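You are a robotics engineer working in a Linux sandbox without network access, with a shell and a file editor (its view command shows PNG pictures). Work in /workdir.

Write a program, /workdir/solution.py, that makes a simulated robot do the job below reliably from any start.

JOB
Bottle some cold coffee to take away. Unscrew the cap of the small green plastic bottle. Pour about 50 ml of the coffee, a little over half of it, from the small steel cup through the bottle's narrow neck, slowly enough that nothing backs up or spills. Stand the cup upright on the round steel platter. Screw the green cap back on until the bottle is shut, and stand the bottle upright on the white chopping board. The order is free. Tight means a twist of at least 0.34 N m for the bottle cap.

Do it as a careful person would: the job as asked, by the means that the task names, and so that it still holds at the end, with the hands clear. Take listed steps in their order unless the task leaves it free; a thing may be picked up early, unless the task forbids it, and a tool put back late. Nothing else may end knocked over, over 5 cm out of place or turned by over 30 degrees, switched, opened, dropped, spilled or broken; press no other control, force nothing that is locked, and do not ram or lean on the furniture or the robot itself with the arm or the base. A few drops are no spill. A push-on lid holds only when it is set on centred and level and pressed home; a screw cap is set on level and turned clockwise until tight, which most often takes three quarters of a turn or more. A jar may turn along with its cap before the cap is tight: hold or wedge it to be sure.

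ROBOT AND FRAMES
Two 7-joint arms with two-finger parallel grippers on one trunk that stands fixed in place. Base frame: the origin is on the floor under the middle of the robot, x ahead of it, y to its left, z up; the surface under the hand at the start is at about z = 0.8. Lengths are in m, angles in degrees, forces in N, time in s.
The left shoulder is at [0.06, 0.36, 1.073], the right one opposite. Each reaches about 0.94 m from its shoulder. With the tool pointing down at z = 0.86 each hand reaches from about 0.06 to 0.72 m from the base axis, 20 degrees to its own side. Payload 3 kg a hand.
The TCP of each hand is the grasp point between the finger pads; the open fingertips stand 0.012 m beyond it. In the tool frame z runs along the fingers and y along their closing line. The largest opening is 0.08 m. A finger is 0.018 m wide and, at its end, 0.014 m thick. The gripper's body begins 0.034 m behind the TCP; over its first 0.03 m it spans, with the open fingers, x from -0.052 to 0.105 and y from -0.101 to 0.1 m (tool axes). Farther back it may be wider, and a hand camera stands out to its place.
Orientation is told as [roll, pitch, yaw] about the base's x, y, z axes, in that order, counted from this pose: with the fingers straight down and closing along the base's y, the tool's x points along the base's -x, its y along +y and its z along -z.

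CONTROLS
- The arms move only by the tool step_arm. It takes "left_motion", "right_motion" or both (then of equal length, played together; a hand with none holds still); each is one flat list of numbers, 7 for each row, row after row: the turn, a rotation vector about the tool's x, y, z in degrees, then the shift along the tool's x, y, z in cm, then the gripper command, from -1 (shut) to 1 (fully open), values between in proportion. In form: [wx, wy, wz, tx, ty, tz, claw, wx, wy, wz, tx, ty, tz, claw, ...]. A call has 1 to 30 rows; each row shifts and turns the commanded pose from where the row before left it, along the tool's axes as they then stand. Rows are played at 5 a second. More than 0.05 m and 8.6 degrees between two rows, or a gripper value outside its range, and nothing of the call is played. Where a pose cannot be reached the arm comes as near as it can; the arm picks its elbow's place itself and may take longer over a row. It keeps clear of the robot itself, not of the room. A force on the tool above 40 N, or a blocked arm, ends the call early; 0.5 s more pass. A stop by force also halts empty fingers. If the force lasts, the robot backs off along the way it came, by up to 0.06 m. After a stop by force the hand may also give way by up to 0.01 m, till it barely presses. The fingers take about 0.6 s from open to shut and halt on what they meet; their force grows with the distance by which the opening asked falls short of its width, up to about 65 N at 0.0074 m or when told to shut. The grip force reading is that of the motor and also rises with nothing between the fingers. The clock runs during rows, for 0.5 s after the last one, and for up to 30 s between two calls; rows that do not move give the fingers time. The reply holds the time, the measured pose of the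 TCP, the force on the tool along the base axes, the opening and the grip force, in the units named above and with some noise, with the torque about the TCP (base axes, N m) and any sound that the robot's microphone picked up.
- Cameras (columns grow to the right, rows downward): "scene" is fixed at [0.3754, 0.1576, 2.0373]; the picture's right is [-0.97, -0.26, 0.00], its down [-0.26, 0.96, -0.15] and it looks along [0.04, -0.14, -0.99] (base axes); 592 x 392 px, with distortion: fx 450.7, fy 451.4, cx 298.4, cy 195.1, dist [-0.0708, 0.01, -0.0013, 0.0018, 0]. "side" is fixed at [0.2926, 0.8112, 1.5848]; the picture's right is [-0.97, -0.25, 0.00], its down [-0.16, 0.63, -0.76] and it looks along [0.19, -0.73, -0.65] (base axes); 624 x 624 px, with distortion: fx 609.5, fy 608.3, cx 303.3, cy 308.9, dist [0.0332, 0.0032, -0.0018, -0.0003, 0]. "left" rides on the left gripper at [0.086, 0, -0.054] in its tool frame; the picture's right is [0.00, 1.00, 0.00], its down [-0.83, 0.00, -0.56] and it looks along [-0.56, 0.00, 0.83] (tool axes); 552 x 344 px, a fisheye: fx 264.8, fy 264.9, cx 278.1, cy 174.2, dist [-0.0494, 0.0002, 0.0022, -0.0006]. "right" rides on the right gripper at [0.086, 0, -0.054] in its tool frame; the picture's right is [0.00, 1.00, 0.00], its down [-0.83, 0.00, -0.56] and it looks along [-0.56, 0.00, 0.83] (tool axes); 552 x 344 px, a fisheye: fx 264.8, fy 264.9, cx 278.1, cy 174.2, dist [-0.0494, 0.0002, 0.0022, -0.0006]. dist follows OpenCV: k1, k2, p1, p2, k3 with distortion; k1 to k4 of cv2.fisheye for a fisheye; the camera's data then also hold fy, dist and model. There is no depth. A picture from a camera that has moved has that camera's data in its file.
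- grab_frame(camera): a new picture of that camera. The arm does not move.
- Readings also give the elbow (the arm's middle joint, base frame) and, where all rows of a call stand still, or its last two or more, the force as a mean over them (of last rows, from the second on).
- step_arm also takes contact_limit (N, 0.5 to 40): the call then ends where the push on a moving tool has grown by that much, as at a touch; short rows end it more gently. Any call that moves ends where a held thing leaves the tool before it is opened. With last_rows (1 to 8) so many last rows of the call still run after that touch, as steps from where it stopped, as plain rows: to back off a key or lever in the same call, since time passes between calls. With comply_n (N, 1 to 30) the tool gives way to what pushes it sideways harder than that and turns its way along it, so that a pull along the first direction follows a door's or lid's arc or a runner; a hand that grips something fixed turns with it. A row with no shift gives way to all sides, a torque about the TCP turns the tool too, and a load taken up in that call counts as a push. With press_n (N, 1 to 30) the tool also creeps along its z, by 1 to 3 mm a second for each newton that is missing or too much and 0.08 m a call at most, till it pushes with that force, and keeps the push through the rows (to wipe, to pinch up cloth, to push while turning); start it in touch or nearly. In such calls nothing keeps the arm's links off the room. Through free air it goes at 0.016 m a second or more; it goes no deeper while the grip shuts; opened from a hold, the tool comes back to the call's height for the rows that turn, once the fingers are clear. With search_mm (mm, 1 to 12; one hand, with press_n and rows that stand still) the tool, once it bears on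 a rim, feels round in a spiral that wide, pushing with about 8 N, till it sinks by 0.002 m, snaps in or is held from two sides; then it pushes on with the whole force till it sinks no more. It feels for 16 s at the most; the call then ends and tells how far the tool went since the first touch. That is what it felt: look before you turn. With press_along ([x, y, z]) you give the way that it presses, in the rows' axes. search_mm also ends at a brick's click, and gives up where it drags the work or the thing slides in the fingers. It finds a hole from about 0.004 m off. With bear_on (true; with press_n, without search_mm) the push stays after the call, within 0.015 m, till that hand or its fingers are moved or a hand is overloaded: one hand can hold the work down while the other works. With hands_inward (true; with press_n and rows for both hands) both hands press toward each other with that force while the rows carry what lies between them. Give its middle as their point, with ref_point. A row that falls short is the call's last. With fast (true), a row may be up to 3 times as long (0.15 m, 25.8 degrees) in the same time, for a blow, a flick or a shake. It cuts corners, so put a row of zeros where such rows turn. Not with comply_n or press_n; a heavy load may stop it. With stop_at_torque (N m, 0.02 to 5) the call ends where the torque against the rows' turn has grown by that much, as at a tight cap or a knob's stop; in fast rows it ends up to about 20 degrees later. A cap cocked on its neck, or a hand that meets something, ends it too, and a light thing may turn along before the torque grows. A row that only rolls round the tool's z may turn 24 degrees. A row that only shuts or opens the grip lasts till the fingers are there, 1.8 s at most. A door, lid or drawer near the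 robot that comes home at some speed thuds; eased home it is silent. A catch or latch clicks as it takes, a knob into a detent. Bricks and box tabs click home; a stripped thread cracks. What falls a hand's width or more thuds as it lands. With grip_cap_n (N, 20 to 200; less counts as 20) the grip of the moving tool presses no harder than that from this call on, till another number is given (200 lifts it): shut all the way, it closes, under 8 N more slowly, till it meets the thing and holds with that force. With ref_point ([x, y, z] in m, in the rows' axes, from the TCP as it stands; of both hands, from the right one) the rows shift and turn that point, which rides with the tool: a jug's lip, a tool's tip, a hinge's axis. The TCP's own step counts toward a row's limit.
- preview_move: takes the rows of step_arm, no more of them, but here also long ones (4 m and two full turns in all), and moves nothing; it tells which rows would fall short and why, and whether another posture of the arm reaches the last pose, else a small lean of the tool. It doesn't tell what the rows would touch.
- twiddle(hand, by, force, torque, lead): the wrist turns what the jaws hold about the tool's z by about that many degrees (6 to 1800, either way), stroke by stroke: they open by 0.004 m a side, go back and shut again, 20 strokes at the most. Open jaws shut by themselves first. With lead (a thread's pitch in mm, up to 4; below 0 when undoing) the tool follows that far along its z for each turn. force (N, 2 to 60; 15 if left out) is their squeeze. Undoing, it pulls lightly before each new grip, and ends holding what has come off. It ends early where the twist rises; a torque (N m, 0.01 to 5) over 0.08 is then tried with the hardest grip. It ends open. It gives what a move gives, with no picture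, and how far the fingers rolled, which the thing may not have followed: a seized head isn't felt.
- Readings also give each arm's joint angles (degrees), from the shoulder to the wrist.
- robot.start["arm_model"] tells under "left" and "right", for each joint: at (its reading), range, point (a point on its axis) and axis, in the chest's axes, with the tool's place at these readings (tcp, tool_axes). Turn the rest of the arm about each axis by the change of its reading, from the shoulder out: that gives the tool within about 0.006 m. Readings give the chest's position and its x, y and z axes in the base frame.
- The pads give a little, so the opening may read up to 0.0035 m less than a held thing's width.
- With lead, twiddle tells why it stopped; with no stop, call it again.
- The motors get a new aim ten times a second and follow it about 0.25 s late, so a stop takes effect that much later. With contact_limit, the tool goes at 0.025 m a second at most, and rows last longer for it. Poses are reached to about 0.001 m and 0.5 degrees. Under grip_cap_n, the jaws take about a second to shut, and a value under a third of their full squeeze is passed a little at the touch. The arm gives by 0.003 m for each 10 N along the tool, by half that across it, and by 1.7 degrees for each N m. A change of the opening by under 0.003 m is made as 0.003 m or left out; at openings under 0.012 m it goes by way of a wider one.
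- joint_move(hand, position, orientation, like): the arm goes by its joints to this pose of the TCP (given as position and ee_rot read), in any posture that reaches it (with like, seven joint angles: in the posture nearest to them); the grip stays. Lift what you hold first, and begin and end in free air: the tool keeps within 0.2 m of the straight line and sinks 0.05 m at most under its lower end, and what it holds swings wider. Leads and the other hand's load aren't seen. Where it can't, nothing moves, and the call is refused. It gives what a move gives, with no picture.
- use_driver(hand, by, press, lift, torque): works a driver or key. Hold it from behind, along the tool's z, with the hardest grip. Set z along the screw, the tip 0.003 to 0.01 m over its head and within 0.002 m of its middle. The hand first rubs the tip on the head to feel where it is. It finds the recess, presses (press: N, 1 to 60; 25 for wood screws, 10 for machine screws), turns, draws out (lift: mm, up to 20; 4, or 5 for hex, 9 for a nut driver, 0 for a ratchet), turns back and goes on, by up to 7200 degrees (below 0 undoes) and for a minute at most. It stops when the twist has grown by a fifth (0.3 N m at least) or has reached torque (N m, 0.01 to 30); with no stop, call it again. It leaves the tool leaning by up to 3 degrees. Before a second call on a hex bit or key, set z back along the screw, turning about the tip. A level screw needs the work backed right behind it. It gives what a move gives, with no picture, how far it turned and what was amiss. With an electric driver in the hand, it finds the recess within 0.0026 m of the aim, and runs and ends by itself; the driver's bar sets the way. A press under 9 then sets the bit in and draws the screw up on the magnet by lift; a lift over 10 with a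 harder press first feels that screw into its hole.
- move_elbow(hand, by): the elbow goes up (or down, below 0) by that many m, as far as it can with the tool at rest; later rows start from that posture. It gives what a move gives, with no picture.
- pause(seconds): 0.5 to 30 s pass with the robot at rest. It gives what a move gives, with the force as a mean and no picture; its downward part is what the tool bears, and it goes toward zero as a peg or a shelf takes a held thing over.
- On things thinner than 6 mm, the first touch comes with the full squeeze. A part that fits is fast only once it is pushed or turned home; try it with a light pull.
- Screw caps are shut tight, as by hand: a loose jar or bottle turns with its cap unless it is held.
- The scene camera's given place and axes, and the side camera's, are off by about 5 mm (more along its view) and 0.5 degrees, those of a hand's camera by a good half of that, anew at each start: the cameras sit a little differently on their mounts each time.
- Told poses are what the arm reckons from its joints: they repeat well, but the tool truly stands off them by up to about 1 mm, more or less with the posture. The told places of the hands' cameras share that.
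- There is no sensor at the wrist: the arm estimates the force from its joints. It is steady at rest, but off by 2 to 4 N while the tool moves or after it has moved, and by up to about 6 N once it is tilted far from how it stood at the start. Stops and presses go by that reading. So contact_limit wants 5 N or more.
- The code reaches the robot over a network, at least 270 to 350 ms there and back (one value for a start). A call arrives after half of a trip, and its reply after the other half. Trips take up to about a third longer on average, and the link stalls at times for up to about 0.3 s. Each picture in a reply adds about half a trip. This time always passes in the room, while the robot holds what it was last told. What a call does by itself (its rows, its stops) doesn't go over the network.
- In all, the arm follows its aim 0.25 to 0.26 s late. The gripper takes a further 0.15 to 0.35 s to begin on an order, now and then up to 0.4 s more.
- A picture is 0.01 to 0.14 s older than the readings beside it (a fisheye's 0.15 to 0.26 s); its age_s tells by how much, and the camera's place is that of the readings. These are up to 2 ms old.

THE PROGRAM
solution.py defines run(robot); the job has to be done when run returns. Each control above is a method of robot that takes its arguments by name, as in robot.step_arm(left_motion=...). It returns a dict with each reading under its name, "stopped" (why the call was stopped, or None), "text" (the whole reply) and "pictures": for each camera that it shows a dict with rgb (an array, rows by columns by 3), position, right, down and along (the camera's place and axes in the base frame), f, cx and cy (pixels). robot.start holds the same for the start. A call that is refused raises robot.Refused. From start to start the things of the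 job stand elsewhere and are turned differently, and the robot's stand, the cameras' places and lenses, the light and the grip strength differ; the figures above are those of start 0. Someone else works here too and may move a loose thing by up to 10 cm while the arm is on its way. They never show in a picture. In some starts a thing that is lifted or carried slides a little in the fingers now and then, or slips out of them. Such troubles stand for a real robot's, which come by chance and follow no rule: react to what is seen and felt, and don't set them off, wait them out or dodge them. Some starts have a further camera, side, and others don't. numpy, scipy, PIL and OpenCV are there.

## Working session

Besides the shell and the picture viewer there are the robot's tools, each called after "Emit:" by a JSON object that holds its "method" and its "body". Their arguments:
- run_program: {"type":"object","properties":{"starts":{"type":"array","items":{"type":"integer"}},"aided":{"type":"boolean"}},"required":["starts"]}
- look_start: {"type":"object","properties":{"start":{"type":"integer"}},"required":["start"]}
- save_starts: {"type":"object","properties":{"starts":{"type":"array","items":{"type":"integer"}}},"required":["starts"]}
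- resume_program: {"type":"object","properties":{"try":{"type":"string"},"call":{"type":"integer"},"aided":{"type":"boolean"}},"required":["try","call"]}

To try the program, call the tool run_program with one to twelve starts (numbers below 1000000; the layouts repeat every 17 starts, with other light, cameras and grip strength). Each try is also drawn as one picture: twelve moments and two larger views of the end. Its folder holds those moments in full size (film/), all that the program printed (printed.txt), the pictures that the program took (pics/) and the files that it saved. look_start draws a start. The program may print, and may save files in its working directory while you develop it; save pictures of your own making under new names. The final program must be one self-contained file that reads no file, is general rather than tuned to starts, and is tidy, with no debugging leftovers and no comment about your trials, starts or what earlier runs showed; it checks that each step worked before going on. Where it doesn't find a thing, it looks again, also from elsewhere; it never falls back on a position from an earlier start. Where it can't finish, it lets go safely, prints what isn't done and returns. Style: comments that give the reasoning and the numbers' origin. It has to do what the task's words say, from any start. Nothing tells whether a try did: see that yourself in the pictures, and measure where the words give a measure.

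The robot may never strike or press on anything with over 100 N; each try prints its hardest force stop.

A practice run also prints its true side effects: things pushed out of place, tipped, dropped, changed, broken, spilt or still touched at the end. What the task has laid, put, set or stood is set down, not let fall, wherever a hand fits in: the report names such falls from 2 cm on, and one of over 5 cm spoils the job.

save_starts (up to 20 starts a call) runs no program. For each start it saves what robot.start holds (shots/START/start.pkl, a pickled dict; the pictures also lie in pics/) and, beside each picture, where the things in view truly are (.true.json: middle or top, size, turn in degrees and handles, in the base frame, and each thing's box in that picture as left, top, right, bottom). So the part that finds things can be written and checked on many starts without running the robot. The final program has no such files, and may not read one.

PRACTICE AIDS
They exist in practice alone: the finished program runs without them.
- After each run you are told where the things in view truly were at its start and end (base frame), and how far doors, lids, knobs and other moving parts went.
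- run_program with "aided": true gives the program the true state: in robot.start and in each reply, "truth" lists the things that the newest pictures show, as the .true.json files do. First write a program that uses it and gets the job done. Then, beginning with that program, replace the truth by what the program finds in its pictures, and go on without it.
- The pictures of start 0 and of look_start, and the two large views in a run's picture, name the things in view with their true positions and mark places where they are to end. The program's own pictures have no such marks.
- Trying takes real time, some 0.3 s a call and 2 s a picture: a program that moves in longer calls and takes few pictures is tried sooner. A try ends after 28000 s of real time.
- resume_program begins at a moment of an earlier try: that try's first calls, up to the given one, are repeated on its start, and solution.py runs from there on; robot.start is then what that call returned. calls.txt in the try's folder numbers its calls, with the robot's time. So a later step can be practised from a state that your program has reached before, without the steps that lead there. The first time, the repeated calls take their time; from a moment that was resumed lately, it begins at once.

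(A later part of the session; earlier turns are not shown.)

Emit:
{"method": "run_program", "body": {"starts": [35,36,37,39,41,42], "aided": true}}

```text
start 35: the program ran to its end; ended at 264 s after 150 calls; force stops 0; side effects: none; picture: runs/030_start35/film.png
truly, at the start (base frame, m): lime juice bottle middle [0.485, -0.077, 0.871], turned 23.0 degrees; steel cup middle [0.499, 0.177, 0.838], turned 53.0 degrees; platter top [0.43, 0.587, 0.804], turned -88.0 degrees; white chopping board top [0.472, -0.4, 0.814], turned -171.0 degrees; bottle cap middle [0.485, -0.077, 0.938], turned 23.0 degrees; slice of bread middle [0.717, -0.337, 1.004]; slice of bread middle [0.719, -0.336, 0.991]; slice of bread middle [0.719, -0.337, 0.979]; slice of bread middle [0.719, -0.337, 0.966]; left press lid middle [0.817, -0.284, 1.051], turned to 17.5 degrees (shut 0.0, open 42.0); left press dial middle [0.61, -0.3, 0.864], turned to 0.0 degrees (shut 0.0, open 240.0); drip tray middle [0.628, -0.404, 0.915], turned 180.0 degrees; salt pot cap middle [0.533, -0.558, 0.965], turned -171.0 degrees
truly, at the end (base frame, m): lime juice bottle middle [0.473, -0.394, 0.885], turned -106.0 degrees; steel cup middle [0.439, 0.582, 0.842], turned 106.0 degrees; platter top [0.43, 0.587, 0.804], turned -88.0 degrees; white chopping board top [0.472, -0.4, 0.814], turned -171.0 degrees; bottle cap middle [0.473, -0.394, 0.952], turned -3.0 degrees; salt pot cap middle [0.533, -0.558, 0.965], turned -171.0 degrees; drip tray middle [0.628, -0.404, 0.915], turned 180.0 degrees; salt pot middle [0.533, -0.558, 0.887], turned -171.0 degrees; chopping board middle [0.478, -0.437, 0.807], turned -171.0 degrees; left press dial middle [0.61, -0.3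, 0.864], turned to 0.0 degrees (shut 0.0, open 240.0); slice of bread middle [0.717, -0.337, 1.004]; slice of bread middle [0.719, -0.336, 0.991]; slice of bread middle [0.719, -0.337, 0.979]; slice of bread middle [0.719, -0.337, 0.966]; right press dial middle [0.61, -0.565, 0.864], turned to 0.0 degrees (shut 0.0, open 240.0); left press lid middle [0.817, -0.284, 1.051], turned to 17.5 degrees (shut 0.0, open 42.0)
truly, parts that move: left press lid turns from 0 (shut) to 42 (open) degrees: 17.5 at the start, 17.5 to 17.5 on the way, 17.5 at the end; left press dial turns from 0 (shut) to 240 (open) degrees: 0 at the start, 0 to 0 on the way, 0 at the end; right press dial turns from 0 (shut) to 240 (open) degrees: 0 at the start, 0 to 0 on the way, 0 at the end; right press lid turns from 0 (shut) to 42 (open) degrees: 20.5 at the start, 20.5 to 20.5 on the way, 20.5 at the end; right counter drawer slides from 0 (shut) to 380 (open) mm: 0 at the start, 0 to 0 on the way, 0 at the end; left counter drawer slides from 0 (shut) to 380 (open) mm: 0 at the start, 0 to 0 on the way, 0 at the end
Poured about 54 ml.
Done.

start 36: the program ran to its end; ended at 127 s after 71 calls; force stops 0; side effects: lime bottle/cap tipped; pick cup tipped; spilled 89 ml or g; something was spilt; picture: runs/030_start36/film.png
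truly, at the start (base frame, m): lime juice bottle middle [0.48, 0.055, 0.871], turned -165.0 degrees; steel cup middle [0.508, 0.239, 0.838], turned -52.0 degrees; platter top [0.429, 0.614, 0.804], turned 0.0 degrees; white chopping board top [0.479, -0.404, 0.814], turned -7.0 degrees; left press lid middle [0.817, -0.233, 1.051], turned to 17.5 degrees (shut 0.0, open 42.0); slice of bread middle [0.717, -0.286, 1.004]; slice of bread middle [0.719, -0.286, 0.991]; slice of bread middle [0.719, -0.287, 0.979]; slice of bread middle [0.719, -0.286, 0.966]; salt pot cap middle [0.464, -0.235, 0.965], turned -7.0 degrees; bottle cap middle [0.48, 0.055, 0.938], turned -165.0 degrees; left press dial middle [0.611, -0.25, 0.864], turned to 0.0 degrees (shut 0.0, open 240.0); drip tray middle [0.628, -0.354, 0.915], turned -180.0 degrees; salt pot middle [0.464, -0.235, 0.887], turned -7.0 degrees; slice of bread middle [0.661, 0.022, 0.81]; sandwich press plug middle [1.032, -0.01, 1.16], turned -90.0 degrees
truly, at the end (base frame, m): lime juice bottle middle [0.48, 0.055, 0.871], turned -165.0 degrees; steel cup middle [0.433, 0.232, 0.827], turned -81.0 degrees; platter top [0.429, 0.614, 0.804], turned 0.0 degrees; white chopping board top [0.479, -0.404, 0.814], turned -7.0 degrees; salt pot cap middle [0.464, -0.235, 0.965], turned -7.0 degrees; salt pot middle [0.464, -0.235, 0.887], turned -7.0 degrees; drip tray middle [0.628, -0.354, 0.915], turned -180.0 degrees; bottle cap middle [0.434, -0.332, 0.822], turned -130.0 degrees; left press dial middle [0.611, -0.25, 0.864], turned to 0.0 degrees (shut 0.0, open 240.0); slice of cheese middle [0.7, 0.325, 0.811]; slice of cheese middle [0.7, 0.325, 0.808]; side plate middle [0.7, 0.325, 0.81], turned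 180.0 degrees; chopping board middle [0.484, -0.366, 0.807], turned -7.0 degrees; slice of bread middle [0.717, -0.286, 1.004]; slice of bread middle [0.719, -0.286, 0.991]; slice of bread middle [0.719, -0.287, 0.979]
truly, parts that move: left press lid turns from 0 (shut) to 42 (open) degrees: 17.5 at the start, 17.5 to 17.5 on the way, 17.5 at the end; left press dial turns from 0 (shut) to 240 (open) degrees: 0 at the start, 0 to 0 on the way, 0 at the end; right press dial turns from 0 (shut) to 240 (open) degrees: 0 at the start, 0 to 0 on the way, 0 at the end; right press lid turns from 0 (shut) to 42 (open) degrees: 20.5 at the start, 20.5 to 20.5 on the way, 20.5 at the end; right counter drawer slides from 0 (shut) to 380 (open) mm: 0 at the start, 0 to 0 on the way, 0 at the end
Trying to pour the coffee: the left arm stopped: stopped in row 7 (left hand): the held thing left the tool; the commanded pose is now the measured one
Trying to pour the coffee: the cup slipped out of the fingers
Not done: pour the coffee; stand the cup on the platter; find the board; screw the cap on; stand the bottle on the board.

start 37: the program ran to its end; ended at 270 s after 146 calls; force stops 0; side effects: none; picture: runs/030_start37/film.png
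truly, at the start (base frame, m): lime juice bottle middle [0.436, -0.1, 0.871], turned 58.0 degrees; steel cup middle [0.419, 0.153, 0.838], turned -167.0 degrees; platter top [0.4, 0.416, 0.804], turned -97.0 degrees; white chopping board top [0.413, -0.55, 0.814], turned 180.0 degrees; left press lid middle [0.767, -0.334, 1.051], turned to 17.5 degrees (shut 0.0, open 42.0); slice of bread middle [0.667, -0.387, 1.004]; slice of bread middle [0.669, -0.386, 0.991]; slice of bread middle [0.669, -0.387, 0.979]; slice of bread middle [0.669, -0.387, 0.966]; right press lid middle [0.77, -0.578, 1.058], turned to 20.5 degrees (shut 0.0, open 42.0); drip tray middle [0.578, -0.454, 0.915], turned 180.0 degrees; left press dial middle [0.56, -0.35, 0.864], turned to 0.0 degrees (shut 0.0, open 240.0); bottle cap middle [0.436, -0.1, 0.938], turned 58.0 degrees
truly, at the end (base frame, m): lime juice bottle middle [0.408, -0.541, 0.885], turned -69.0 degrees; steel cup middle [0.404, 0.411, 0.842], turned -128.0 degrees; platter top [0.4, 0.416, 0.804], turned -97.0 degrees; white chopping board top [0.413, -0.55, 0.814], turned 180.0 degrees; bottle cap middle [0.408, -0.541, 0.952], turned 33.0 degrees; salt pot cap middle [0.449, -0.716, 0.965], turned 180.0 degrees; drip tray middle [0.578, -0.454, 0.915], turned 180.0 degrees; chopping board middle [0.413, -0.588, 0.807], turned 180.0 degrees; salt pot middle [0.449, -0.716, 0.887], turned 180.0 degrees; right press dial middle [0.56, -0.615, 0.864], turned to 0.0 degrees (shut 0.0, open 240.0); slice of bread middle [0.667, -0.387, 1.004]; slice of bread middle [0.669, -0.386, 0.991]; left press dial middle [0.56, -0.35, 0.864], turned to 0.0 degrees (shut 0.0, open 240.0); slice of bread middle [0.669, -0.387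, 0.979]; slice of bread middle [0.669, -0.387, 0.966]; right press lid middle [0.77, -0.578, 1.058], turned to 20.5 degrees (shut 0.0, open 42.0)
truly, parts that move: left press lid turns from 0 (shut) to 42 (open) degrees: 17.5 at the start, 17.5 to 17.5 on the way, 17.5 at the end; right press lid turns from 0 (shut) to 42 (open) degrees: 20.5 at the start, 20.5 to 20.5 on the way, 20.5 at the end; left press dial turns from 0 (shut) to 240 (open) degrees: 0 at the start, 0 to 0 on the way, 0 at the end; right press dial turns from 0 (shut) to 240 (open) degrees: 0 at the start, 0 to 0 on the way, 0 at the end; right counter drawer slides from 0 (shut) to 380 (open) mm: 0 at the start, 0 to 0 on the way, 0 at the end; left counter drawer slides from 0 (shut) to 380 (open) mm: 0 at the start, 0 to 0 on the way, 0 at the end
Poured about 53 ml.
Done.

start 39: the program ran to its end; ended at 276 s after 152 calls; force stops 0; side effects: none; picture: runs/030_start39/film.png
truly, at the start (base frame, m): lime juice bottle middle [0.337, 0.117, 0.871], turned -150.0 degrees; steel cup middle [0.441, 0.238, 0.838], turned -38.0 degrees; platter top [0.356, 0.5, 0.804], turned -89.0 degrees; white chopping board top [0.363, -0.45, 0.814], turned 180.0 degrees; left press lid middle [0.717, -0.234, 1.051], turned to 17.5 degrees (shut 0.0, open 42.0); slice of bread middle [0.617, -0.287, 1.004]; slice of bread middle [0.619, -0.286, 0.991]; sandwich press plug middle [0.932, -0.01, 1.16], turned -90.0 degrees; slice of bread middle [0.619, -0.287, 0.979]; slice of bread middle [0.619, -0.287, 0.966]; tomato ketchup bottle flip lid middle [0.85, 0.15, 1.0], turned to -0.0 degrees (shut 0.0, open 150.0); sandwich press cord middle [0.91, -0.024, 0.949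]; lid middle [0.85, 0.4, 1.067], turned -85.0 degrees; slice of bread middle [0.676, 0.021, 0.81]; left press dial middle [0.511, -0.25, 0.864], turned to 0.0 degrees (shut 0.0, open 240.0); slice of bread middle [0.561, 0.022, 0.81]
truly, at the end (base frame, m): lime juice bottle middle [0.361, -0.444, 0.885], turned 60.0 degrees; steel cup middle [0.357, 0.496, 0.842], turned 2.0 degrees; platter top [0.356, 0.5, 0.804], turned -89.0 degrees; bottle cap middle [0.361, -0.444, 0.952], turned 166.0 degrees; salt pot cap middle [0.399, -0.616, 0.965], turned 180.0 degrees; drip tray middle [0.528, -0.354, 0.915], turned 180.0 degrees; salt pot middle [0.399, -0.616, 0.887], turned 180.0 degrees; chopping board middle [0.363, -0.488, 0.807], turned 180.0 degrees; right press dial middle [0.51, -0.515, 0.864], turned to 0.0 degrees (shut 0.0, open 240.0); slice of bread middle [0.617, -0.287, 1.004]; slice of bread middle [0.619, -0.286, 0.991]; left press dial middle [0.511, -0.25, 0.864], turned to 0.0 degrees (shut 0.0, open 240.0); slice of bread middle [0.619, -0.287, 0.979]; slice of bread middle [0.619, -0.287, 0.966]; right press lid middle [0.72, -0.478, 1.058], turned to 20.5 degrees (shut 0.0, open 42.0); right counter drawer middle [0.404, 0.247, 0.676], slid to 0.0 (shut 0.0, open 0.38)
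truly, parts that move: left press lid turns from 0 (shut) to 42 (open) degrees: 17.5 at the start, 17.5 to 17.5 on the way, 17.5 at the end; tomato ketchup bottle flip lid turns from 0 (shut) to 150 (open) degrees: -0 at the start, -0 to -0 on the way, -0 at the end; left press dial turns from 0 (shut) to 240 (open) degrees: 0 at the start, 0 to 0 on the way, 0 at the end; right press lid turns from 0 (shut) to 42 (open) degrees: 20.5 at the start, 20.5 to 20.5 on the way, 20.5 at the end; right press dial turns from 0 (shut) to 240 (open) degrees: 0 at the start, 0 to 0 on the way, 0 at the end; right counter drawer slides from 0 (shut) to 380 (open) mm: 0 at the start, 0 to 0 on the way, 0 at the end; left counter drawer slides from 0 (shut) to 380 (open) mm: 0 at the start, 0 to 0 on the way, 0 at the end
Poured about 50 ml.
Done.

start 41: the program ran to its end; ended at 253 s after 139 calls; force stops 0; side effects: none; picture: runs/030_start41/film.png
truly, at the start (base frame, m): lime juice bottle middle [0.532, 0.073, 0.871], turned -180.0 degrees; steel cup middle [0.473, 0.251, 0.838], turned 43.0 degrees; platter top [0.438, 0.442, 0.804], turned 94.0 degrees; white chopping board top [0.463, -0.45, 0.814], turned 180.0 degrees; slice of bread middle [0.717, -0.287, 1.004]; slice of bread middle [0.719, -0.286, 0.991]; slice of bread middle [0.719, -0.287, 0.979]; slice of bread middle [0.719, -0.287, 0.966]; left press lid middle [0.817, -0.234, 1.051], turned to 17.5 degrees (shut 0.0, open 42.0); drip tray middle [0.628, -0.354, 0.915], turned 180.0 degrees; left press dial middle [0.611, -0.25, 0.864], turned to 0.0 degrees (shut 0.0, open 240.0); bottle cap middle [0.532, 0.073, 0.938], turned -180.0 degrees; slice of tomato middle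 [0.645, 0.49, 0.808], turned 180.0 degrees; slice of cheese middle [0.7, 0.325, 0.811]; lid middle [0.95, 0.4, 1.067], turned -85.0 degrees; slice of cheese middle [0.7, 0.325, 0.808]
truly, at the end (base frame, m): lime juice bottle middle [0.513, 0.064, 0.871], turned 178.0 degrees; steel cup middle [0.44, 0.439, 0.842], turned 70.0 degrees; platter top [0.438, 0.442, 0.804], turned 94.0 degrees; white chopping board top [0.466, -0.455, 0.814], turned 179.0 degrees; slice of bread middle [0.661, 0.021, 0.81]; slice of bread middle [0.661, 0.137, 0.81]; bottle cap middle [0.43, -0.266, 0.808], turned 51.0 degrees; drip tray middle [0.628, -0.354, 0.915], turned 180.0 degrees; left press dial middle [0.611, -0.25, 0.864], turned to 0.0 degrees (shut 0.0, open 240.0); right counter drawer middle [0.504, 0.247, 0.676], slid to 0.0 (shut 0.0, open 0.38); bread tray middle [0.72, 0.08, 0.807], turned 180.0 degrees; slice of bread middle [0.717, -0.287, 1.004]; slice of bread middle [0.719, -0.286, 0.991]; slice of bread middle [0.719, -0.287, 0.979]; slice of bread middle [0.719, -0.287, 0.966]; slice of bread middle [0.776, 0.021, 0.81]
truly, parts that move: left press lid turns from 0 (shut) to 42 (open) degrees: 17.5 at the start, 17.5 to 17.5 on the way, 17.5 at the end; left press dial turns from 0 (shut) to 240 (open) degrees: 0 at the start, 0 to 0 on the way, 0 at the end; right press dial turns from 0 (shut) to 240 (open) degrees: 0 at the start, 0 to 0 on the way, 0 at the end; right press lid turns from 0 (shut) to 42 (open) degrees: 20.5 at the start, 20.5 to 20.5 on the way, 20.5 at the end; right counter drawer slides from 0 (shut) to 380 (open) mm: 0 at the start, 0 to 0 on the way, 0 at the end
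Poured about 51 ml.
Trying to screw the cap on: no sight of the bottle from above
Trying to screw the cap on: no sight of the bottle from above
Not done: screw the cap on; stand the bottle on the board.

start 42: the program ran to its end; ended at 78 s after 51 calls; force stops 0; side effects: none; picture: runs/030_start42/film.png
truly, at the start (base frame, m): lime juice bottle middle [0.436, 0.049, 0.871], turned 140.0 degrees; steel cup middle [0.481, 0.284, 0.838], turned 87.0 degrees; platter top [0.51, 0.52, 0.804], turned 180.0 degrees; white chopping board top [0.513, -0.4, 0.814], turned 180.0 degrees; slice of bread middle [0.767, -0.237, 1.004]; slice of bread middle [0.769, -0.236, 0.991]; slice of bread middle [0.769, -0.237, 0.979]; slice of bread middle [0.769, -0.237, 0.966]; left press lid middle [0.867, -0.184, 1.051], turned to 17.5 degrees (shut 0.0, open 42.0); bottle cap middle [0.436, 0.049, 0.938], turned 140.0 degrees; drip tray middle [0.678, -0.304, 0.915], turned 180.0 degrees; left press dial middle [0.661, -0.2, 0.864], turned to 0.0 degrees (shut 0.0, open 240.0)
truly, at the end (base frame, m): lime juice bottle middle [0.436, 0.049, 0.871], turned 140.0 degrees; steel cup middle [0.481, 0.284, 0.838], turned 87.0 degrees; platter top [0.51, 0.52, 0.804], turned 180.0 degrees; white chopping board top [0.513, -0.4, 0.814], turned 180.0 degrees; bottle cap middle [0.436, 0.049, 0.938], turned 140.0 degrees; slice of bread middle [0.767, -0.237, 1.004]; steel platter middle [0.51, 0.52, 0.811], turned 180.0 degrees; slice of bread middle [0.769, -0.236, 0.991]; left press dial middle [0.661, -0.2, 0.864], turned to 0.0 degrees (shut 0.0, open 240.0); slice of bread middle [0.769, -0.237, 0.979]
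truly, parts that move: left press lid turns from 0 (shut) to 42 (open) degrees: 17.5 at the start, 17.5 to 17.5 on the way, 17.5 at the end; left press dial turns from 0 (shut) to 240 (open) degrees: 0 at the start, 0 to 0 on the way, 0 at the end; right press dial turns from 0 (shut) to 240 (open) degrees: 0 at the start, 0 to 0 on the way, 0 at the end
Trying to find the things: no sight of the platter
Trying to find the things: no sight of the platter
Not done: find the things; unscrew the cap; pour the coffee; stand the cup on the platter; find the board; screw the cap on; stand the bottle on the board.
```

```bash
cd /workdir; ls; ls runs | tail -20; wc -l src/*.py; cat src/e_job.py
```

```text
dev
pics
runs
shots
solution.py
src
start0
tr.py
022_start13
022_start9
023_start13
024_start13
025_start13
025_start9
026_start13
026_start6
027_start13
027_start6
028_start13
028_start6
029_start21
029_start27
030_start35
030_start36
030_start37
030_start39
030_start41
030_start42
  307 src/a_base.py
   86 src/b_cup.py
  245 src/c_find.py
  183 src/d_arm.py
  629 src/e_job.py
 1450 total


# ------------------------------------------------------------------- the job
Grip = namedtuple("Grip", "height short dip width force posture headings")
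# The left hand takes things from the side: this high above the foot, this far short
# of the axis (the palm is near), at one of these headings from the shoulder's bearing,
# best first. It holds the bottle from the robot's side and the cup from the left.
BOTTLE_GRIP = Grip(0.053, 0.004, 6, 2 * BOTTLE_RADIUS, 45, (30, 15, 10, 140, -110, 60, -15),
                   (50, 58, 42, 66, 74, 34, 82, 90, 98, 106, 114))
CUP_GRIP = Grip(0.055, 0.006, 20, 0.056, 40, (10, 15, 0, 140, 90, 65, 20),
                (-65, -57, -73, -49, -81, -41, -89, -33, -97, -105))
FROM_ABOVE = (0, 0, 0, 125, 0, 55, 0)     # a posture with the fingers down
OVERHEAD = 1.05                           # a sideways hand this high clears the bottle
# Both hands look down from x = 0.42, z = 1.22 (clear of the press's lid) at these y.
LOOKOUTS = [(0.5, -0.42), (0.25, -0.17), (0.1, -0.32), (0.38, -0.55), (0.65, -0.1)]

CAP_GRIP = 0.013          # the TCP above the cap's foot; the fingertips end just short of it
CAP_FORCE = 60
PITCH = 0.003             # the cap rises this much in a turn
TIGHT = 0.48              # N m: the 0.34 asked for, and more than the reading's error on top
CROSSWISE = 70            # the right hand's yaw that turns its camera from the left arm
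STROKE = 180              # degrees; the wrist has 325, and the elbow's drift uses some

PORTION = 50.5            # ml; the half is for drops that stay on the rim and the neck
# Coffee starts to run at 0.5 mm above the lip and stands 3.4 mm above it when the cup
# tips at 5 degrees/s, which gives 11 ml/s. The sheet is wider than the bore at the lip
# but has drawn together 20 mm lower, where it has also flown 6.5 mm forward.
FIRST_HEAD, RUNNING_HEAD, FALL, THROW = 0.0005, 0.0034, 0.02, 0.0065
# On the way there the lip stops this far short of the mouth and this far above it, tipped
# this many degrees less than would pour; it gets there at this share of the carrying pace.
POURING_STAGES = [(0.045, 0.04, 25, 1.0), (0.02, 0.025, 10, 1.0), (0.002, FALL, 3, 0.3)]

TRIES = 3


def lookout(y):
    return np.array([0.42, y, 1.22]), downward(0, 14)


def tilt_that_leaves(volume, head):
    """The cup's tilt at which it holds this much with the coffee head above the lip."""
    tilts = np.arange(88.0, 10.0, -1.0)
    held = [Cup(np.zeros(3), turn([0, tilt, 0]), head - CUP_BORE * np.sin(np.radians(tilt))).volume()
            for tilt in tilts]
    return np.interp(volume, held, tilts)


def hand_room(place, heading, others):
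    """The least room between a sideways hand that comes up to place and other things,
    none of which is wider than the salt pot."""
    ahead, aside = (others - place) @ level(heading), abs((others - place) @ level(heading + 90))
    # Body and fingers are oblongs: from 0.35 m behind to front, and half wide.
    return min(np.hypot(ahead - np.clip(ahead, -0.35, front), np.maximum(aside - half, 0)).min(initial=1)
               for front, half in ((-0.038, 0.101), (0.01, 0.065))) - POT_RADIUS


def grip_pose(foot, heading, grip):
    axes = sideways(heading, grip.dip)
    return at_height(foot, COUNTER + grip.height) - grip.short * axes[:, 2], axes


class Job:
    """What is known of the things, and the steps. A step that fails can be begun anew."""

    def __init__(self, robot):
        readings = dict(robot.start)
        self.left, self.right = self.arms = [Arm(robot, readings, hand) for hand in ("left", "right")]
        self.posture = FROM_ABOVE                  # the left arm's
        self.bottle = self.cup = self.platter = self.board = self.pot = None
        self.capped, self.screwed = True, 0.0      # degrees that the cap is turned on again
        self.cup_in_hand = None                    # its rim in the tool's frame, and the dip
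        self.coffee = self.coffee_at_first = None  # ml in the cup

    @property
    def has_cap(self):
        """Whether the right hand holds the loose cap."""
        return not self.capped and self.right.holds(2 * CAP_RADIUS)

    # ........................................................... looking
    def find_bottle(self, view, last_seen, floor=COUNTER):
        return find_green(view, SHUT_BOTTLE if self.capped else OPEN_BOTTLE, floor, last_seen)

    def ground(self, place):
        """The point of the board or the counter that lies under a place."""
        middle, axes = self.board
        on_board = (abs((place - middle) @ axes)[:2] < BOARD_HALF).all()
        return at_height(place, BOARD_TOP if on_board else COUNTER)

    def notice(self, view, anywhere=False):
        """Bring the feet of bottle and cup up to date. Returns those that showed."""
        cup = None if self.cup_in_hand else find_cup(view, COUNTER, None if anywhere else self.cup)
        feet = {"bottle": self.find_bottle(view, None if anywhere else self.bottle),
                "cup": cup and cup.rim - CUP_HEIGHT * UP}
        feet = {name: foot for name, foot in feet.items() if foot is not None}
        self.bottle, self.cup = feet.get("bottle", self.bottle), feet.get("cup", self.cup)
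        return feet

    def notice_board(self, views):
        """Bring board and salt pot up to date, which takes two views. Returns whether it did."""
        board = len(views) >= 2 and find_board(views)
        if board:
            self.board, self.pot = board, find_pot(views, board)
        return bool(board)

    def others(self, *names):
        """The feet of the tall things besides these."""
        feet = [getattr(self, name) for name in ("bottle", "cup", "pot") if name not in names]
        return np.reshape([foot for foot in feet if foot is not None], (-1, 3))

    def survey(self):
        mounts, views = {arm: [] for arm in self.arms}, []
        for ys in LOOKOUTS:
            move_both(self.arms, [lookout(y) for y in ys])
            for arm in self.arms[::-1]:
                view = arm.look()
                mount = find_mount(view)
                if mount is not None:
                    mounts[arm].append(mount)
                    arm.mount = np.mean(mounts[arm], axis=0)
                self.notice(view, anywhere=True)
                if arm is self.right:
                    views.append(view)
                elif self.platter is None:
                    self.platter = find_platter(view)
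            if self.board is None:
                self.notice_board(views)
            missing = [name for name in ("bottle", "cup", "platter", "board")
                       if getattr(self, name) is None]
            missing += [f"{arm.hand} fingers" for arm in self.arms if not mounts[arm]]
            if not missing:
                return
        raise Unfinished("no sight of the " + ", ".join(missing))

    def search(self, name):
        """Look for the bottle or the cup from above with the empty left hand."""
        y = getattr(self, name)[1]
        for aside in (0.05, 0.2, -0.05):
            self.bring_left(*lookout(max(y + aside, 0.0)), FROM_ABOVE)
            if name in self.notice(self.left.look(), anywhere=True):
                return
        raise Unfinished(f"no sight of the {name}")

    def survey_board(self):
        views = []
        for _, y in LOOKOUTS:
            self.right.move(*lookout(y))
            views.append(self.right.look())
            if self.notice_board(views):
                return
        raise Unfinished("no sight of the board")

    # ..................................................... the left hand
    def bring_left(self, place, axes, posture):
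        """Go up clear of everything, then to a pose overhead in the given posture."""
        left = self.left
        if left.place[2] < OVERHEAD - 0.01:
            left.move(at_height(left.place, OVERHEAD))
        if posture == self.posture:
            left.move(place, axes)
        else:
            left.swing(place, axes, posture)
        self.posture = posture

    def easiest(self, grip, place, poses_at, others):
        """The heading at which the poses leave most room to the joints' limits (15
        degrees are plenty) and to other things (25 mm are)."""
        def ease(heading):
            room = min(self.left.posture(*pose, grip.posture)[1] for pose in poses_at(heading))
            return min(room / 15, hand_room(place, heading, others) / 0.025)

        eases = {}
        for heading in self.left.bearing(place) + np.array(grip.headings):
            eases[heading] = ease(heading)
            if eases[heading] >= 1:
                break
        return max(eases, key=eases.get)

    def take_sideways(self, name, grip):
        """Close the left hand on the bottle or the cup. It comes in by stages and looks
        at each, since either may have been moved meanwhile."""
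        left = self.left

        def stages(heading):
            goal, axes = grip_pose(getattr(self, name), heading, grip)
            return [(at_height(goal - 0.15 * axes[:, 2], OVERHEAD), axes),
                    (goal - 0.1 * axes[:, 2] + 0.06 * UP, axes),
                    (goal - 0.05 * axes[:, 2] + 0.005 * UP, axes), (goal, axes)]

        for _ in range(6):
            planned = self.bottle, self.cup
            heading = self.easiest(grip, getattr(self, name), lambda h: stages(h)[::3], self.others(name))
            self.bring_left(*stages(heading)[0], grip.posture)
            for stage, speed in ((1, 0.2), (2, 0.12), (3, 0.07)):
                seen = name in self.notice(left.look())
                if not seen or apart([self.bottle, self.cup], planned).max() > 0.025:
                    break
                left.move(*stages(heading)[stage], speed=speed)
            else:
                left.shut(grip.force)
                if left.holds(grip.width):
                    return
                self.let_go_sideways()
            if not seen:
                self.search(name)
        raise Unfinished(f"no hold on the {name}")

    def let_go_sideways(self, back=0.07):
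        self.left.open()
        self.cup_in_hand = None
        self.left.move(self.left.place - back * self.left.axes[:, 2], speed=0.12)

    def hold_bottle(self):
        if not self.left.holds(BOTTLE_GRIP.width):
            self.clear_right()
            self.take_sideways("bottle", BOTTLE_GRIP)
        self.make_room()

    def make_room(self):
        """If need be, shift the held bottle to the nearest spot where both arms have room:
        0.47 m from the left shoulder the forearm is out of the other hand's sweep, and
        0.62 m from the right one that arm is not yet stretched."""
        left, others = self.left, self.others("bottle")
        near, far = (apart(SPOTS, arm.pivots[0]) for arm in self.arms)
        # Going no nearer to the robot than x = 0.44 keeps it on the counter.
        spots = SPOTS[(near > 0.47) & (far < 0.62) & (SPOTS[:, 0] > min(self.bottle[0], 0.44))]
        for spot in spots[np.argsort(apart(spots, self.bottle))]:
            heading = left.bearing(spot) + BOTTLE_GRIP.headings[0]
            if hand_room(spot, heading, others) > 0.015 and apart(others, spot).min() > 0.13:
                break
        place, axes = grip_pose(spot, heading, BOTTLE_GRIP)
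        if apart(spot, self.bottle) < 0.02 and abs(heading - heading_of(left.axes[:, 2])) < 18:
            return
        # It is lifted just off the counter, or over the cup if that stands in the way.
        free = all(hand_room(p, heading_of(a[:, 2]), others) > 0 and apart(p, self.cup) > 0.075
                   for p, a in left.way_to(place, axes, speed=0.05))
        lift = (0.006 if free else CUP_HEIGHT + 0.015) * UP
        left.move(left.place + lift)
        left.move(place + lift, axes, speed=0.12)
        left.move(place + 0.006 * UP, speed=0.1)
        left.feel(place)
        self.bottle = at_height(spot, COUNTER)
        # Let go for a moment, it stands plumb again even if it slid on the way.
        left.open()
        left.shut(BOTTLE_GRIP.force)
        if not left.holds(BOTTLE_GRIP.width):
            self.let_go_sideways()
            raise Unfinished("the bottle slipped out of the fingers")

    # .................................................... the right hand
    def clear_right(self):
        """Take the right hand up and aside, out of the left arm's way."""
        right = self.right
        if right.place[2] < 1.0:
            right.move(at_height(right.place, 1.01))
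        y = min(self.bottle[1] - 0.33, -0.2)
        if right.place[1] > y + 0.01:
            right.roll_to(CROSSWISE)
            right.move([self.board[0][0] - 0.03, y, right.place[2]], downward(CROSSWISE))

    def wound(self, place, share):
        """The right hand's yaw over a place with this share of a stroke, counted from
        the middle of the wrist's range, already turned anticlockwise."""
        right = self.right
        return right.bearing(place) + 62 + share * STROKE

    def look_from_right(self):
        """A view in which the left hand and a held cap are marked as in the way."""
        view = self.right.look()
        if self.left.holds(BOTTLE_GRIP.width):
            view.cover(self.left.place + CAMERA_BOX @ self.left.axes.T)
        if self.right.holds(2 * CAP_RADIUS):
            view.cover(view.from_tool(solid(CAP, 1.1) @ FINGERS_DOWN + CAP_GRIP * UP))
        return view

    def centre_over_bottle(self, last_yaw):
        """Bring the right hand over the bottle's top. It looks from two sides, both away
        from the left hand; the camera's own error turns with it and so can be taken out."""
        right = self.right
        yaws = sorted(heading_of(self.left.axes[:, 2]) + np.array([55, 175]),
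                      key=lambda yaw: -abs(yaw - last_yaw))
        height = self.bottle[2] + MOUTH + 0.05
        if apart(right.place, self.bottle) > 0.05:
            right.roll_to(CROSSWISE)
            right.move(at_height(self.bottle, height + 0.02), downward(CROSSWISE))
        elif right.place[2] < height - 0.01:
            right.move(at_height(right.place, height))
        tops = []
        for yaw in yaws:
            right.roll_to(yaw)
            right.move(at_height(self.bottle, height), downward(yaw))
            view = self.look_from_right()
            foot = self.find_bottle(view, self.bottle, self.bottle[2])
            if foot is None:
                raise Unfinished("no sight of the bottle from above")
            mouth = fit_mouth(view, foot + MOUTH * UP)
            if mouth is None and self.has_cap:
                raise Unfinished("no sight of the bottle's mouth")
< truncated lines 333-353 >
...rees, following the thread, and
        press m deeper than that. Returns the angle turned and why it stopped."""
        right = self.right
        place, axes, wrist = right.place, right.axes, right.yaw
        # Only a pure roll may go fast. So the hand first goes to the middle of the
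        # thread's way, and the arm's give takes up the other 0.8 mm at either end.
        place = place - (press + np.sum(steps) / 720 * PITCH) * UP
        poses = [(place, axes @ turn([0, 0, angle])) for angle in np.cumsum([0, *steps])]
        stopped = right.follow(poses, **options)
        return wrist - right.yaw, stopped

    def unscrew(self):
        right = self.right
        if not self.has_cap:
            right.open()
            self.hold_bottle()
            self.centre_over_bottle(self.wound(self.bottle, -0.5))
        for stroke in range(6):
            if not self.capped:
                break
            self.grip_cap(self.wound(self.bottle, -0.5), min(stroke, 1) * STROKE / 360 * PITCH)
            # The first 20 degrees, in which the cap breaks loose, go slowly.
            self.screw([-4] * 5 + [(20 - STROKE) / 8] * 8)
            # The thread is longer than one stroke. A light pull tells whether it has ended.
            if stroke and not right.feel(right.place + 0.018 * UP, limit=8):
                self.capped = not right.holds(2 * CAP_RADIUS)
            if self.capped:
                right.open(0.045)
        else:
            raise Unfinished("the cap doesn't come off")
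        self.clear_right()
        if self.left.holds(BOTTLE_GRIP.width):
            self.let_go_sideways()

    def set_cap_on(self):
        """Lower the held cap over the neck, level and centred, until it bears on the thread."""
        right = self.right
        usual = CAP_GRIP * UP, FINGERS_DOWN
        foot, axes = fit_held_cap(right.look(), usual[0]) or usual
        # The fit is good to 1.5 mm and 3 degrees; only more than that is a slide.
        if abs(foot[0]) < 0.0015 and abs(turn_vector(axes @ FINGERS_DOWN)[1]) < 3:
            foot, axes = foot * UP, FINGERS_DOWN
        yaw = self.wound(self.bottle, 0.5)
        self.centre_over_bottle(yaw)
        tool = turn(yaw * UP) @ axes.T
        seated = self.bottle + CAP_SEAT * UP - tool @ foot
        right.move(seated + 0.017 * UP, tool, speed=0.07)
        right.feel(seated - 0.003 * UP, tool)
        # On the thread it stands 2 mm above its seat; on the neck's rim, 13.
        if right.place[2] > seated[2] + 0.007:
            right.follow([(right.place, right.axes)] * 3, press_n=8, search_mm=4)
        if right.place[2] > seated[2] + 0.007:
            right.move(right.place + 0.04 * UP)
            raise Unfinished("the cap doesn't go over the neck")
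        right.open(0.045)
        self.capped, self.screwed = True, 0.0

    def screw_on(self):
        right = self.right
        if not self.capped and not self.has_cap:
            raise Unfinished("the cap is lost")
        self.hold_bottle()
        start = self.wound(self.bottle, 0.5)
        if self.capped:
            right.open()
            self.centre_over_bottle(start)
        else:
            self.set_cap_on()
        for _ in range(5):
            self.grip_cap(start, max(270 - self.screwed, 0) / 360 * PITCH)
            # A stop comes 0.25 s late, so only the first half turn, which is always
            # free, goes fast. 1 mm of the arm's give presses the cap on with 3 N.
            first = not self.screwed
            for steps in [[12] * 15] if first else [[7] * 6 + [3] * 23, [3] * 23]:
                angle, stopped = self.screw(steps, 0.001 if first else 0.0,
                                            stop_at_torque=0.3 if first else TIGHT)
                self.screwed += angle
                if stopped:
                    break
            if stopped and "torque" in stopped and not first:
                return
            if stopped:
                # Stiff so soon, it is cocked: back it off, so that it drops level.
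                self.screw([-min(self.screwed + 30, STROKE) / 15] * 15)
                self.screwed = 0.0
            right.open(0.045)
        raise Unfinished("the cap doesn't get tight")

    # ............................................................ the cup
    def look_at_held_cup(self):
        """Measure the cup in the fingers anew. Returns it and the view around it."""
        left = self.left
        for _ in range(2):
            view = left.look()
            if not left.holds(CUP_GRIP.width):
                self.cup = at_height(left.place, COUNTER)
                self.let_go_sideways()
                raise Unfinished("the cup slipped out of the fingers")
            rim = fit_held_rim(view, np.r_[self.cup_in_hand])
            if rim is not None:
                self.cup_in_hand = rim[:3], rim[3]
                pose = view.from_tool(rim[:3]), left.axes @ sideways(0, rim[3]).T
                cup = fit_cup(view, lambda _: pose, [], [])[0]
                view.cover(cup.rim + solid([(CUP_RADIUS, 0), (CUP_RADIUS, -CUP_HEIGHT)], 1.05) @ cup.axes.T)
                return cup, view
            left.move(left.place + 0.01 * UP, speed=0.05)
        raise Unfinished("the cup's rim doesn't show")

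    def cup_pose(self, lip, heading, tilt=0.0):
        """The tool's pose that has the cup tipped toward heading with its lip here."""
        rim, dip = self.cup_in_hand
        tool = sideways(heading, tilt + dip)
        return lip - CUP_RIM * sideways(heading, tilt)[:, 2] - tool @ rim, tool

    def carry_cup(self, lip, heading, tilt=0.0, pace=1.0):
        self.left.move(*self.cup_pose(lip, heading, tilt), speed=0.13 * pace, spin=22 * pace)

    def take_cup(self):
        self.take_sideways("cup", CUP_GRIP)
        place, axes = grip_pose(self.cup, 0, CUP_GRIP)
        self.cup_in_hand = (at_height(self.cup, COUNTER + CUP_HEIGHT) - place) @ axes, CUP_GRIP.dip
        self.coffee = self.look_at_held_cup()[0].volume()
        self.coffee_at_first = self.coffee_at_first or self.coffee

    def lift_cup(self):
        if not self.cup_in_hand:
            self.take_cup()
        # At this height the cup's foot and the hand pass over the open bottle.
        self.left.move(at_height(self.left.place, COUNTER + MOUTH + 0.07), speed=0.12)

    def come_up_to_mouth(self, first_tilt, last_tilt):
        """Bring the cup up to the bottle by stages and tip it, short of running over.
        Returns the mouth, measured in one picture with the lip, and the heading."""
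        back = 0.19
        for _ in range(6):
            mouth = planned = at_height(self.bottle, COUNTER + MOUTH)
            heading = self.easiest(CUP_GRIP, mouth, lambda h: [
                self.cup_pose(mouth - back * level(h) + 0.1 * UP, h),
                self.cup_pose(mouth + FALL * UP, h, last_tilt)], self.others("cup", "bottle"))
            self.carry_cup(mouth - back * level(heading) + 0.1 * UP, heading)
            seen = self.notice(self.look_at_held_cup()[1])
            back = 0.19 if seen else 0.28
            if not seen or apart(self.bottle, planned) > 0.025:
                continue
            mouth = at_height(self.bottle, COUNTER + MOUTH)
            for short, above, below, pace in POURING_STAGES:
                self.carry_cup(mouth - short * level(heading) + above * UP, heading,
                               first_tilt - below, pace)
                mouth = fit_mouth(self.look_at_held_cup()[1], mouth)
                if mouth is None:
                    break
            else:
                self.bottle = at_height(mouth, COUNTER)
                return mouth, heading
        raise Unfinished("no sight of the bottle's mouth")

    def pour(self):
        """Tip the cup steadily as far as leaves the right rest in it, then right it at
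        once: a stream that falters dribbles. The level afterward tells what went out."""
        left = self.left
        self.lift_cup()
        rest = max(self.coffee_at_first - PORTION, 0.0)
        for _ in range(3):
            if self.coffee < rest + 6:
                print(f"Poured about {self.coffee_at_first - self.coffee:.0f} ml.")
                return
            first = tilt_that_leaves(self.coffee, FIRST_HEAD)
            last = tilt_that_leaves(rest, RUNNING_HEAD)
            mouth, heading = self.come_up_to_mouth(first, last)

            def pose(tilt, throw):
                return self.cup_pose(mouth - throw * level(heading) + FALL * UP, heading, tilt)

            # The first and last drops fall straight; the lip draws back while the stream runs.
            tilts = np.linspace(first - 3, last, min(int(last - first) + 4, 26))[1:]
            poses = [pose(t, np.interp(t, [first + 1, first + 5], [0.002, THROW])) for t in tilts]
            poses += [pose(last - by, share * THROW)
                      for by, share in ((5, 0.7), (12, 0.25), (19, 0.1), (24, 0), (27, 0))]
            left.follow(poses)
            self.carry_cup(mouth - 0.06 * level(heading) + 0.05 * UP, heading)
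            self.coffee = self.look_at_held_cup()[0].volume()
        raise Unfinished("too little coffee went out")

    def set_cup_down(self, spot, heading):
        """Lower the upright cup until it stands at this spot, and let go."""
        left = self.left
        lip = spot + CUP_HEIGHT * UP + CUP_RIM * level(heading)
        # This clears the platter's brim, in case that has come under the cup.
        self.carry_cup(lip + 0.03 * UP, heading)
        self.look_at_held_cup()
        touched = left.feel(*self.cup_pose(lip - 0.012 * UP, heading))
        cup = self.look_at_held_cup()[0]
        if not touched or cup.rim[2] > lip[2] + 0.005:
            self.carry_cup(lip + 0.04 * UP, heading)
            raise Unfinished("the cup finds no flat ground")
        left.open()
        rim = fit_held_rim(left.look(), np.r_[self.cup_in_hand])
        self.cup = spot
        self.let_go_sideways()
        if rim is None:
            raise Unfinished("the cup isn't seen standing")

    def stand_cup(self):
        left = self.left
        if not self.cup_in_hand:
            self.lift_cup()

        def lip(heading, back, above):
            return self.platter + (CUP_HEIGHT + above) * UP + (CUP_RIM - back) * level(heading)

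        # The cup hides what is under it, so the hand comes in from behind and looks twice.
        for back in (0.19, 0.26, 0.19, 0.26):
            planned = self.platter
            heading = self.easiest(CUP_GRIP, planned, lambda h: [
                self.cup_pose(lip(h, back, 0.06), h), self.cup_pose(lip(h, 0, 0), h)], self.others("cup"))
            for stage in ((back, 0.06), (0.1, 0.04)):
                self.carry_cup(lip(heading, *stage), heading)
                platter = find_platter(self.look_at_held_cup()[1], self.platter)
                if platter is None:
                    break
                self.platter = platter
            if platter is not None and apart(platter, planned) < 0.03:
                break
        else:
            raise Unfinished("no sight of the platter")
        self.set_cup_down(self.platter, heading)

    # ......................................................... the bottle
    def take_bottle_again(self):
        """Find the bottle, which has left the right hand, and take it by the cap."""
        right = self.right
        right.open()
        right.move(at_height(right.place, 1.1))
        below = self.ground(right.place)
        foot = self.find_bottle(right.look(), below, below[2])
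        if foot is None:
            raise Unfinished("the bottle isn't seen standing")
        self.bottle = self.ground(foot)
        self.centre_over_bottle(CROSSWISE)
        self.grip_cap(CROSSWISE)

    def stand_bottle(self):
        """Carry the shut bottle by its cap, low and round the salt pot, to the board."""
        left, right = self.arms
        if left.holds(BOTTLE_GRIP.width):
            # As far back as the robot's body, at x = 0.17 for the TCP, lets it.
            self.let_go_sideways(back=min(0.22, left.place[0] - 0.17))
        if not right.holds(2 * CAP_RADIUS):
            self.take_bottle_again()
        middle, axes = self.board
        spot, way = middle, []
        if self.pot is not None:
            spot = middle + 0.045 * axes[:, 1] * np.sign((middle - self.pot) @ axes[:, 1])
            if apart(np.linspace(self.bottle, spot), self.pot).min() < 0.105:
                way = [self.pot + [-0.11, side, 0] for side in (0.06, -0.06)]
        height = BOARD_TOP + CAP_SEAT + CAP_GRIP
        right.move(at_height(right.place, height + 0.015), speed=0.06)
        for place in way + [spot]:
            right.move(at_height(place, height + 0.015), downward(-20), speed=0.15)
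        if not right.feel(at_height(spot, height - 0.008)):
            raise Unfinished("nothing bears the bottle")
        right.move(right.place + 0.001 * UP)
        right.open(0.04)
        right.open()
        right.move(at_height(spot, 1.06))
        if find_green(right.look(), SHUT_BOTTLE, BOARD_TOP, spot) is None:
            raise Unfinished("the bottle isn't seen standing on the board")

    # ........................................................... giving up
    def free_left(self):
        left = self.left
        if self.cup_in_hand and left.holds(CUP_GRIP.width):
            heading = heading_of(left.axes[:, 2] + left.axes[:, 0])
            self.lift_cup()
            self.carry_cup(self.cup + (MOUTH + 0.1) * UP + CUP_RIM * level(heading), heading)
            self.set_cup_down(self.cup, heading)
        elif left.claw < 1:
            self.let_go_sideways()

    def free_right(self):
        right = self.right
        if self.has_cap:
            self.clear_right()
        if right.holds(2 * CAP_RADIUS):
            right.feel(self.ground(right.place))
        right.open()
        right.move(at_height(right.place, max(right.place[2], 1.06)))


def attempt(robot, name, step, tries):
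    """Do a step, beginning it anew if it fails. Returns whether it was done."""
    for _ in range(tries):
        try:
            step()
            return True
        except (Unfinished, robot.Refused) as trouble:
            print(f"Trying to {name}: {trouble}")
    return False


def run(robot):
    job = Job(robot)
    steps = [("find the things", job.survey), ("unscrew the cap", job.unscrew),
             ("pour the coffee", job.pour), ("stand the cup on the platter", job.stand_cup),
             ("find the board", job.survey_board), ("screw the cap on", job.screw_on), ("stand the bottle on the board", job.stand_bottle)]
    for number, (name, step) in enumerate(steps):
        if not attempt(robot, name, step, TRIES):
            attempt(robot, "free the right hand", job.free_right, 2)
            attempt(robot, "free the left hand", job.free_left, 2)
            print("Not done: " + "; ".join(name for name, _ in steps[number:]) + ".")
            return
    print("Done.")
```

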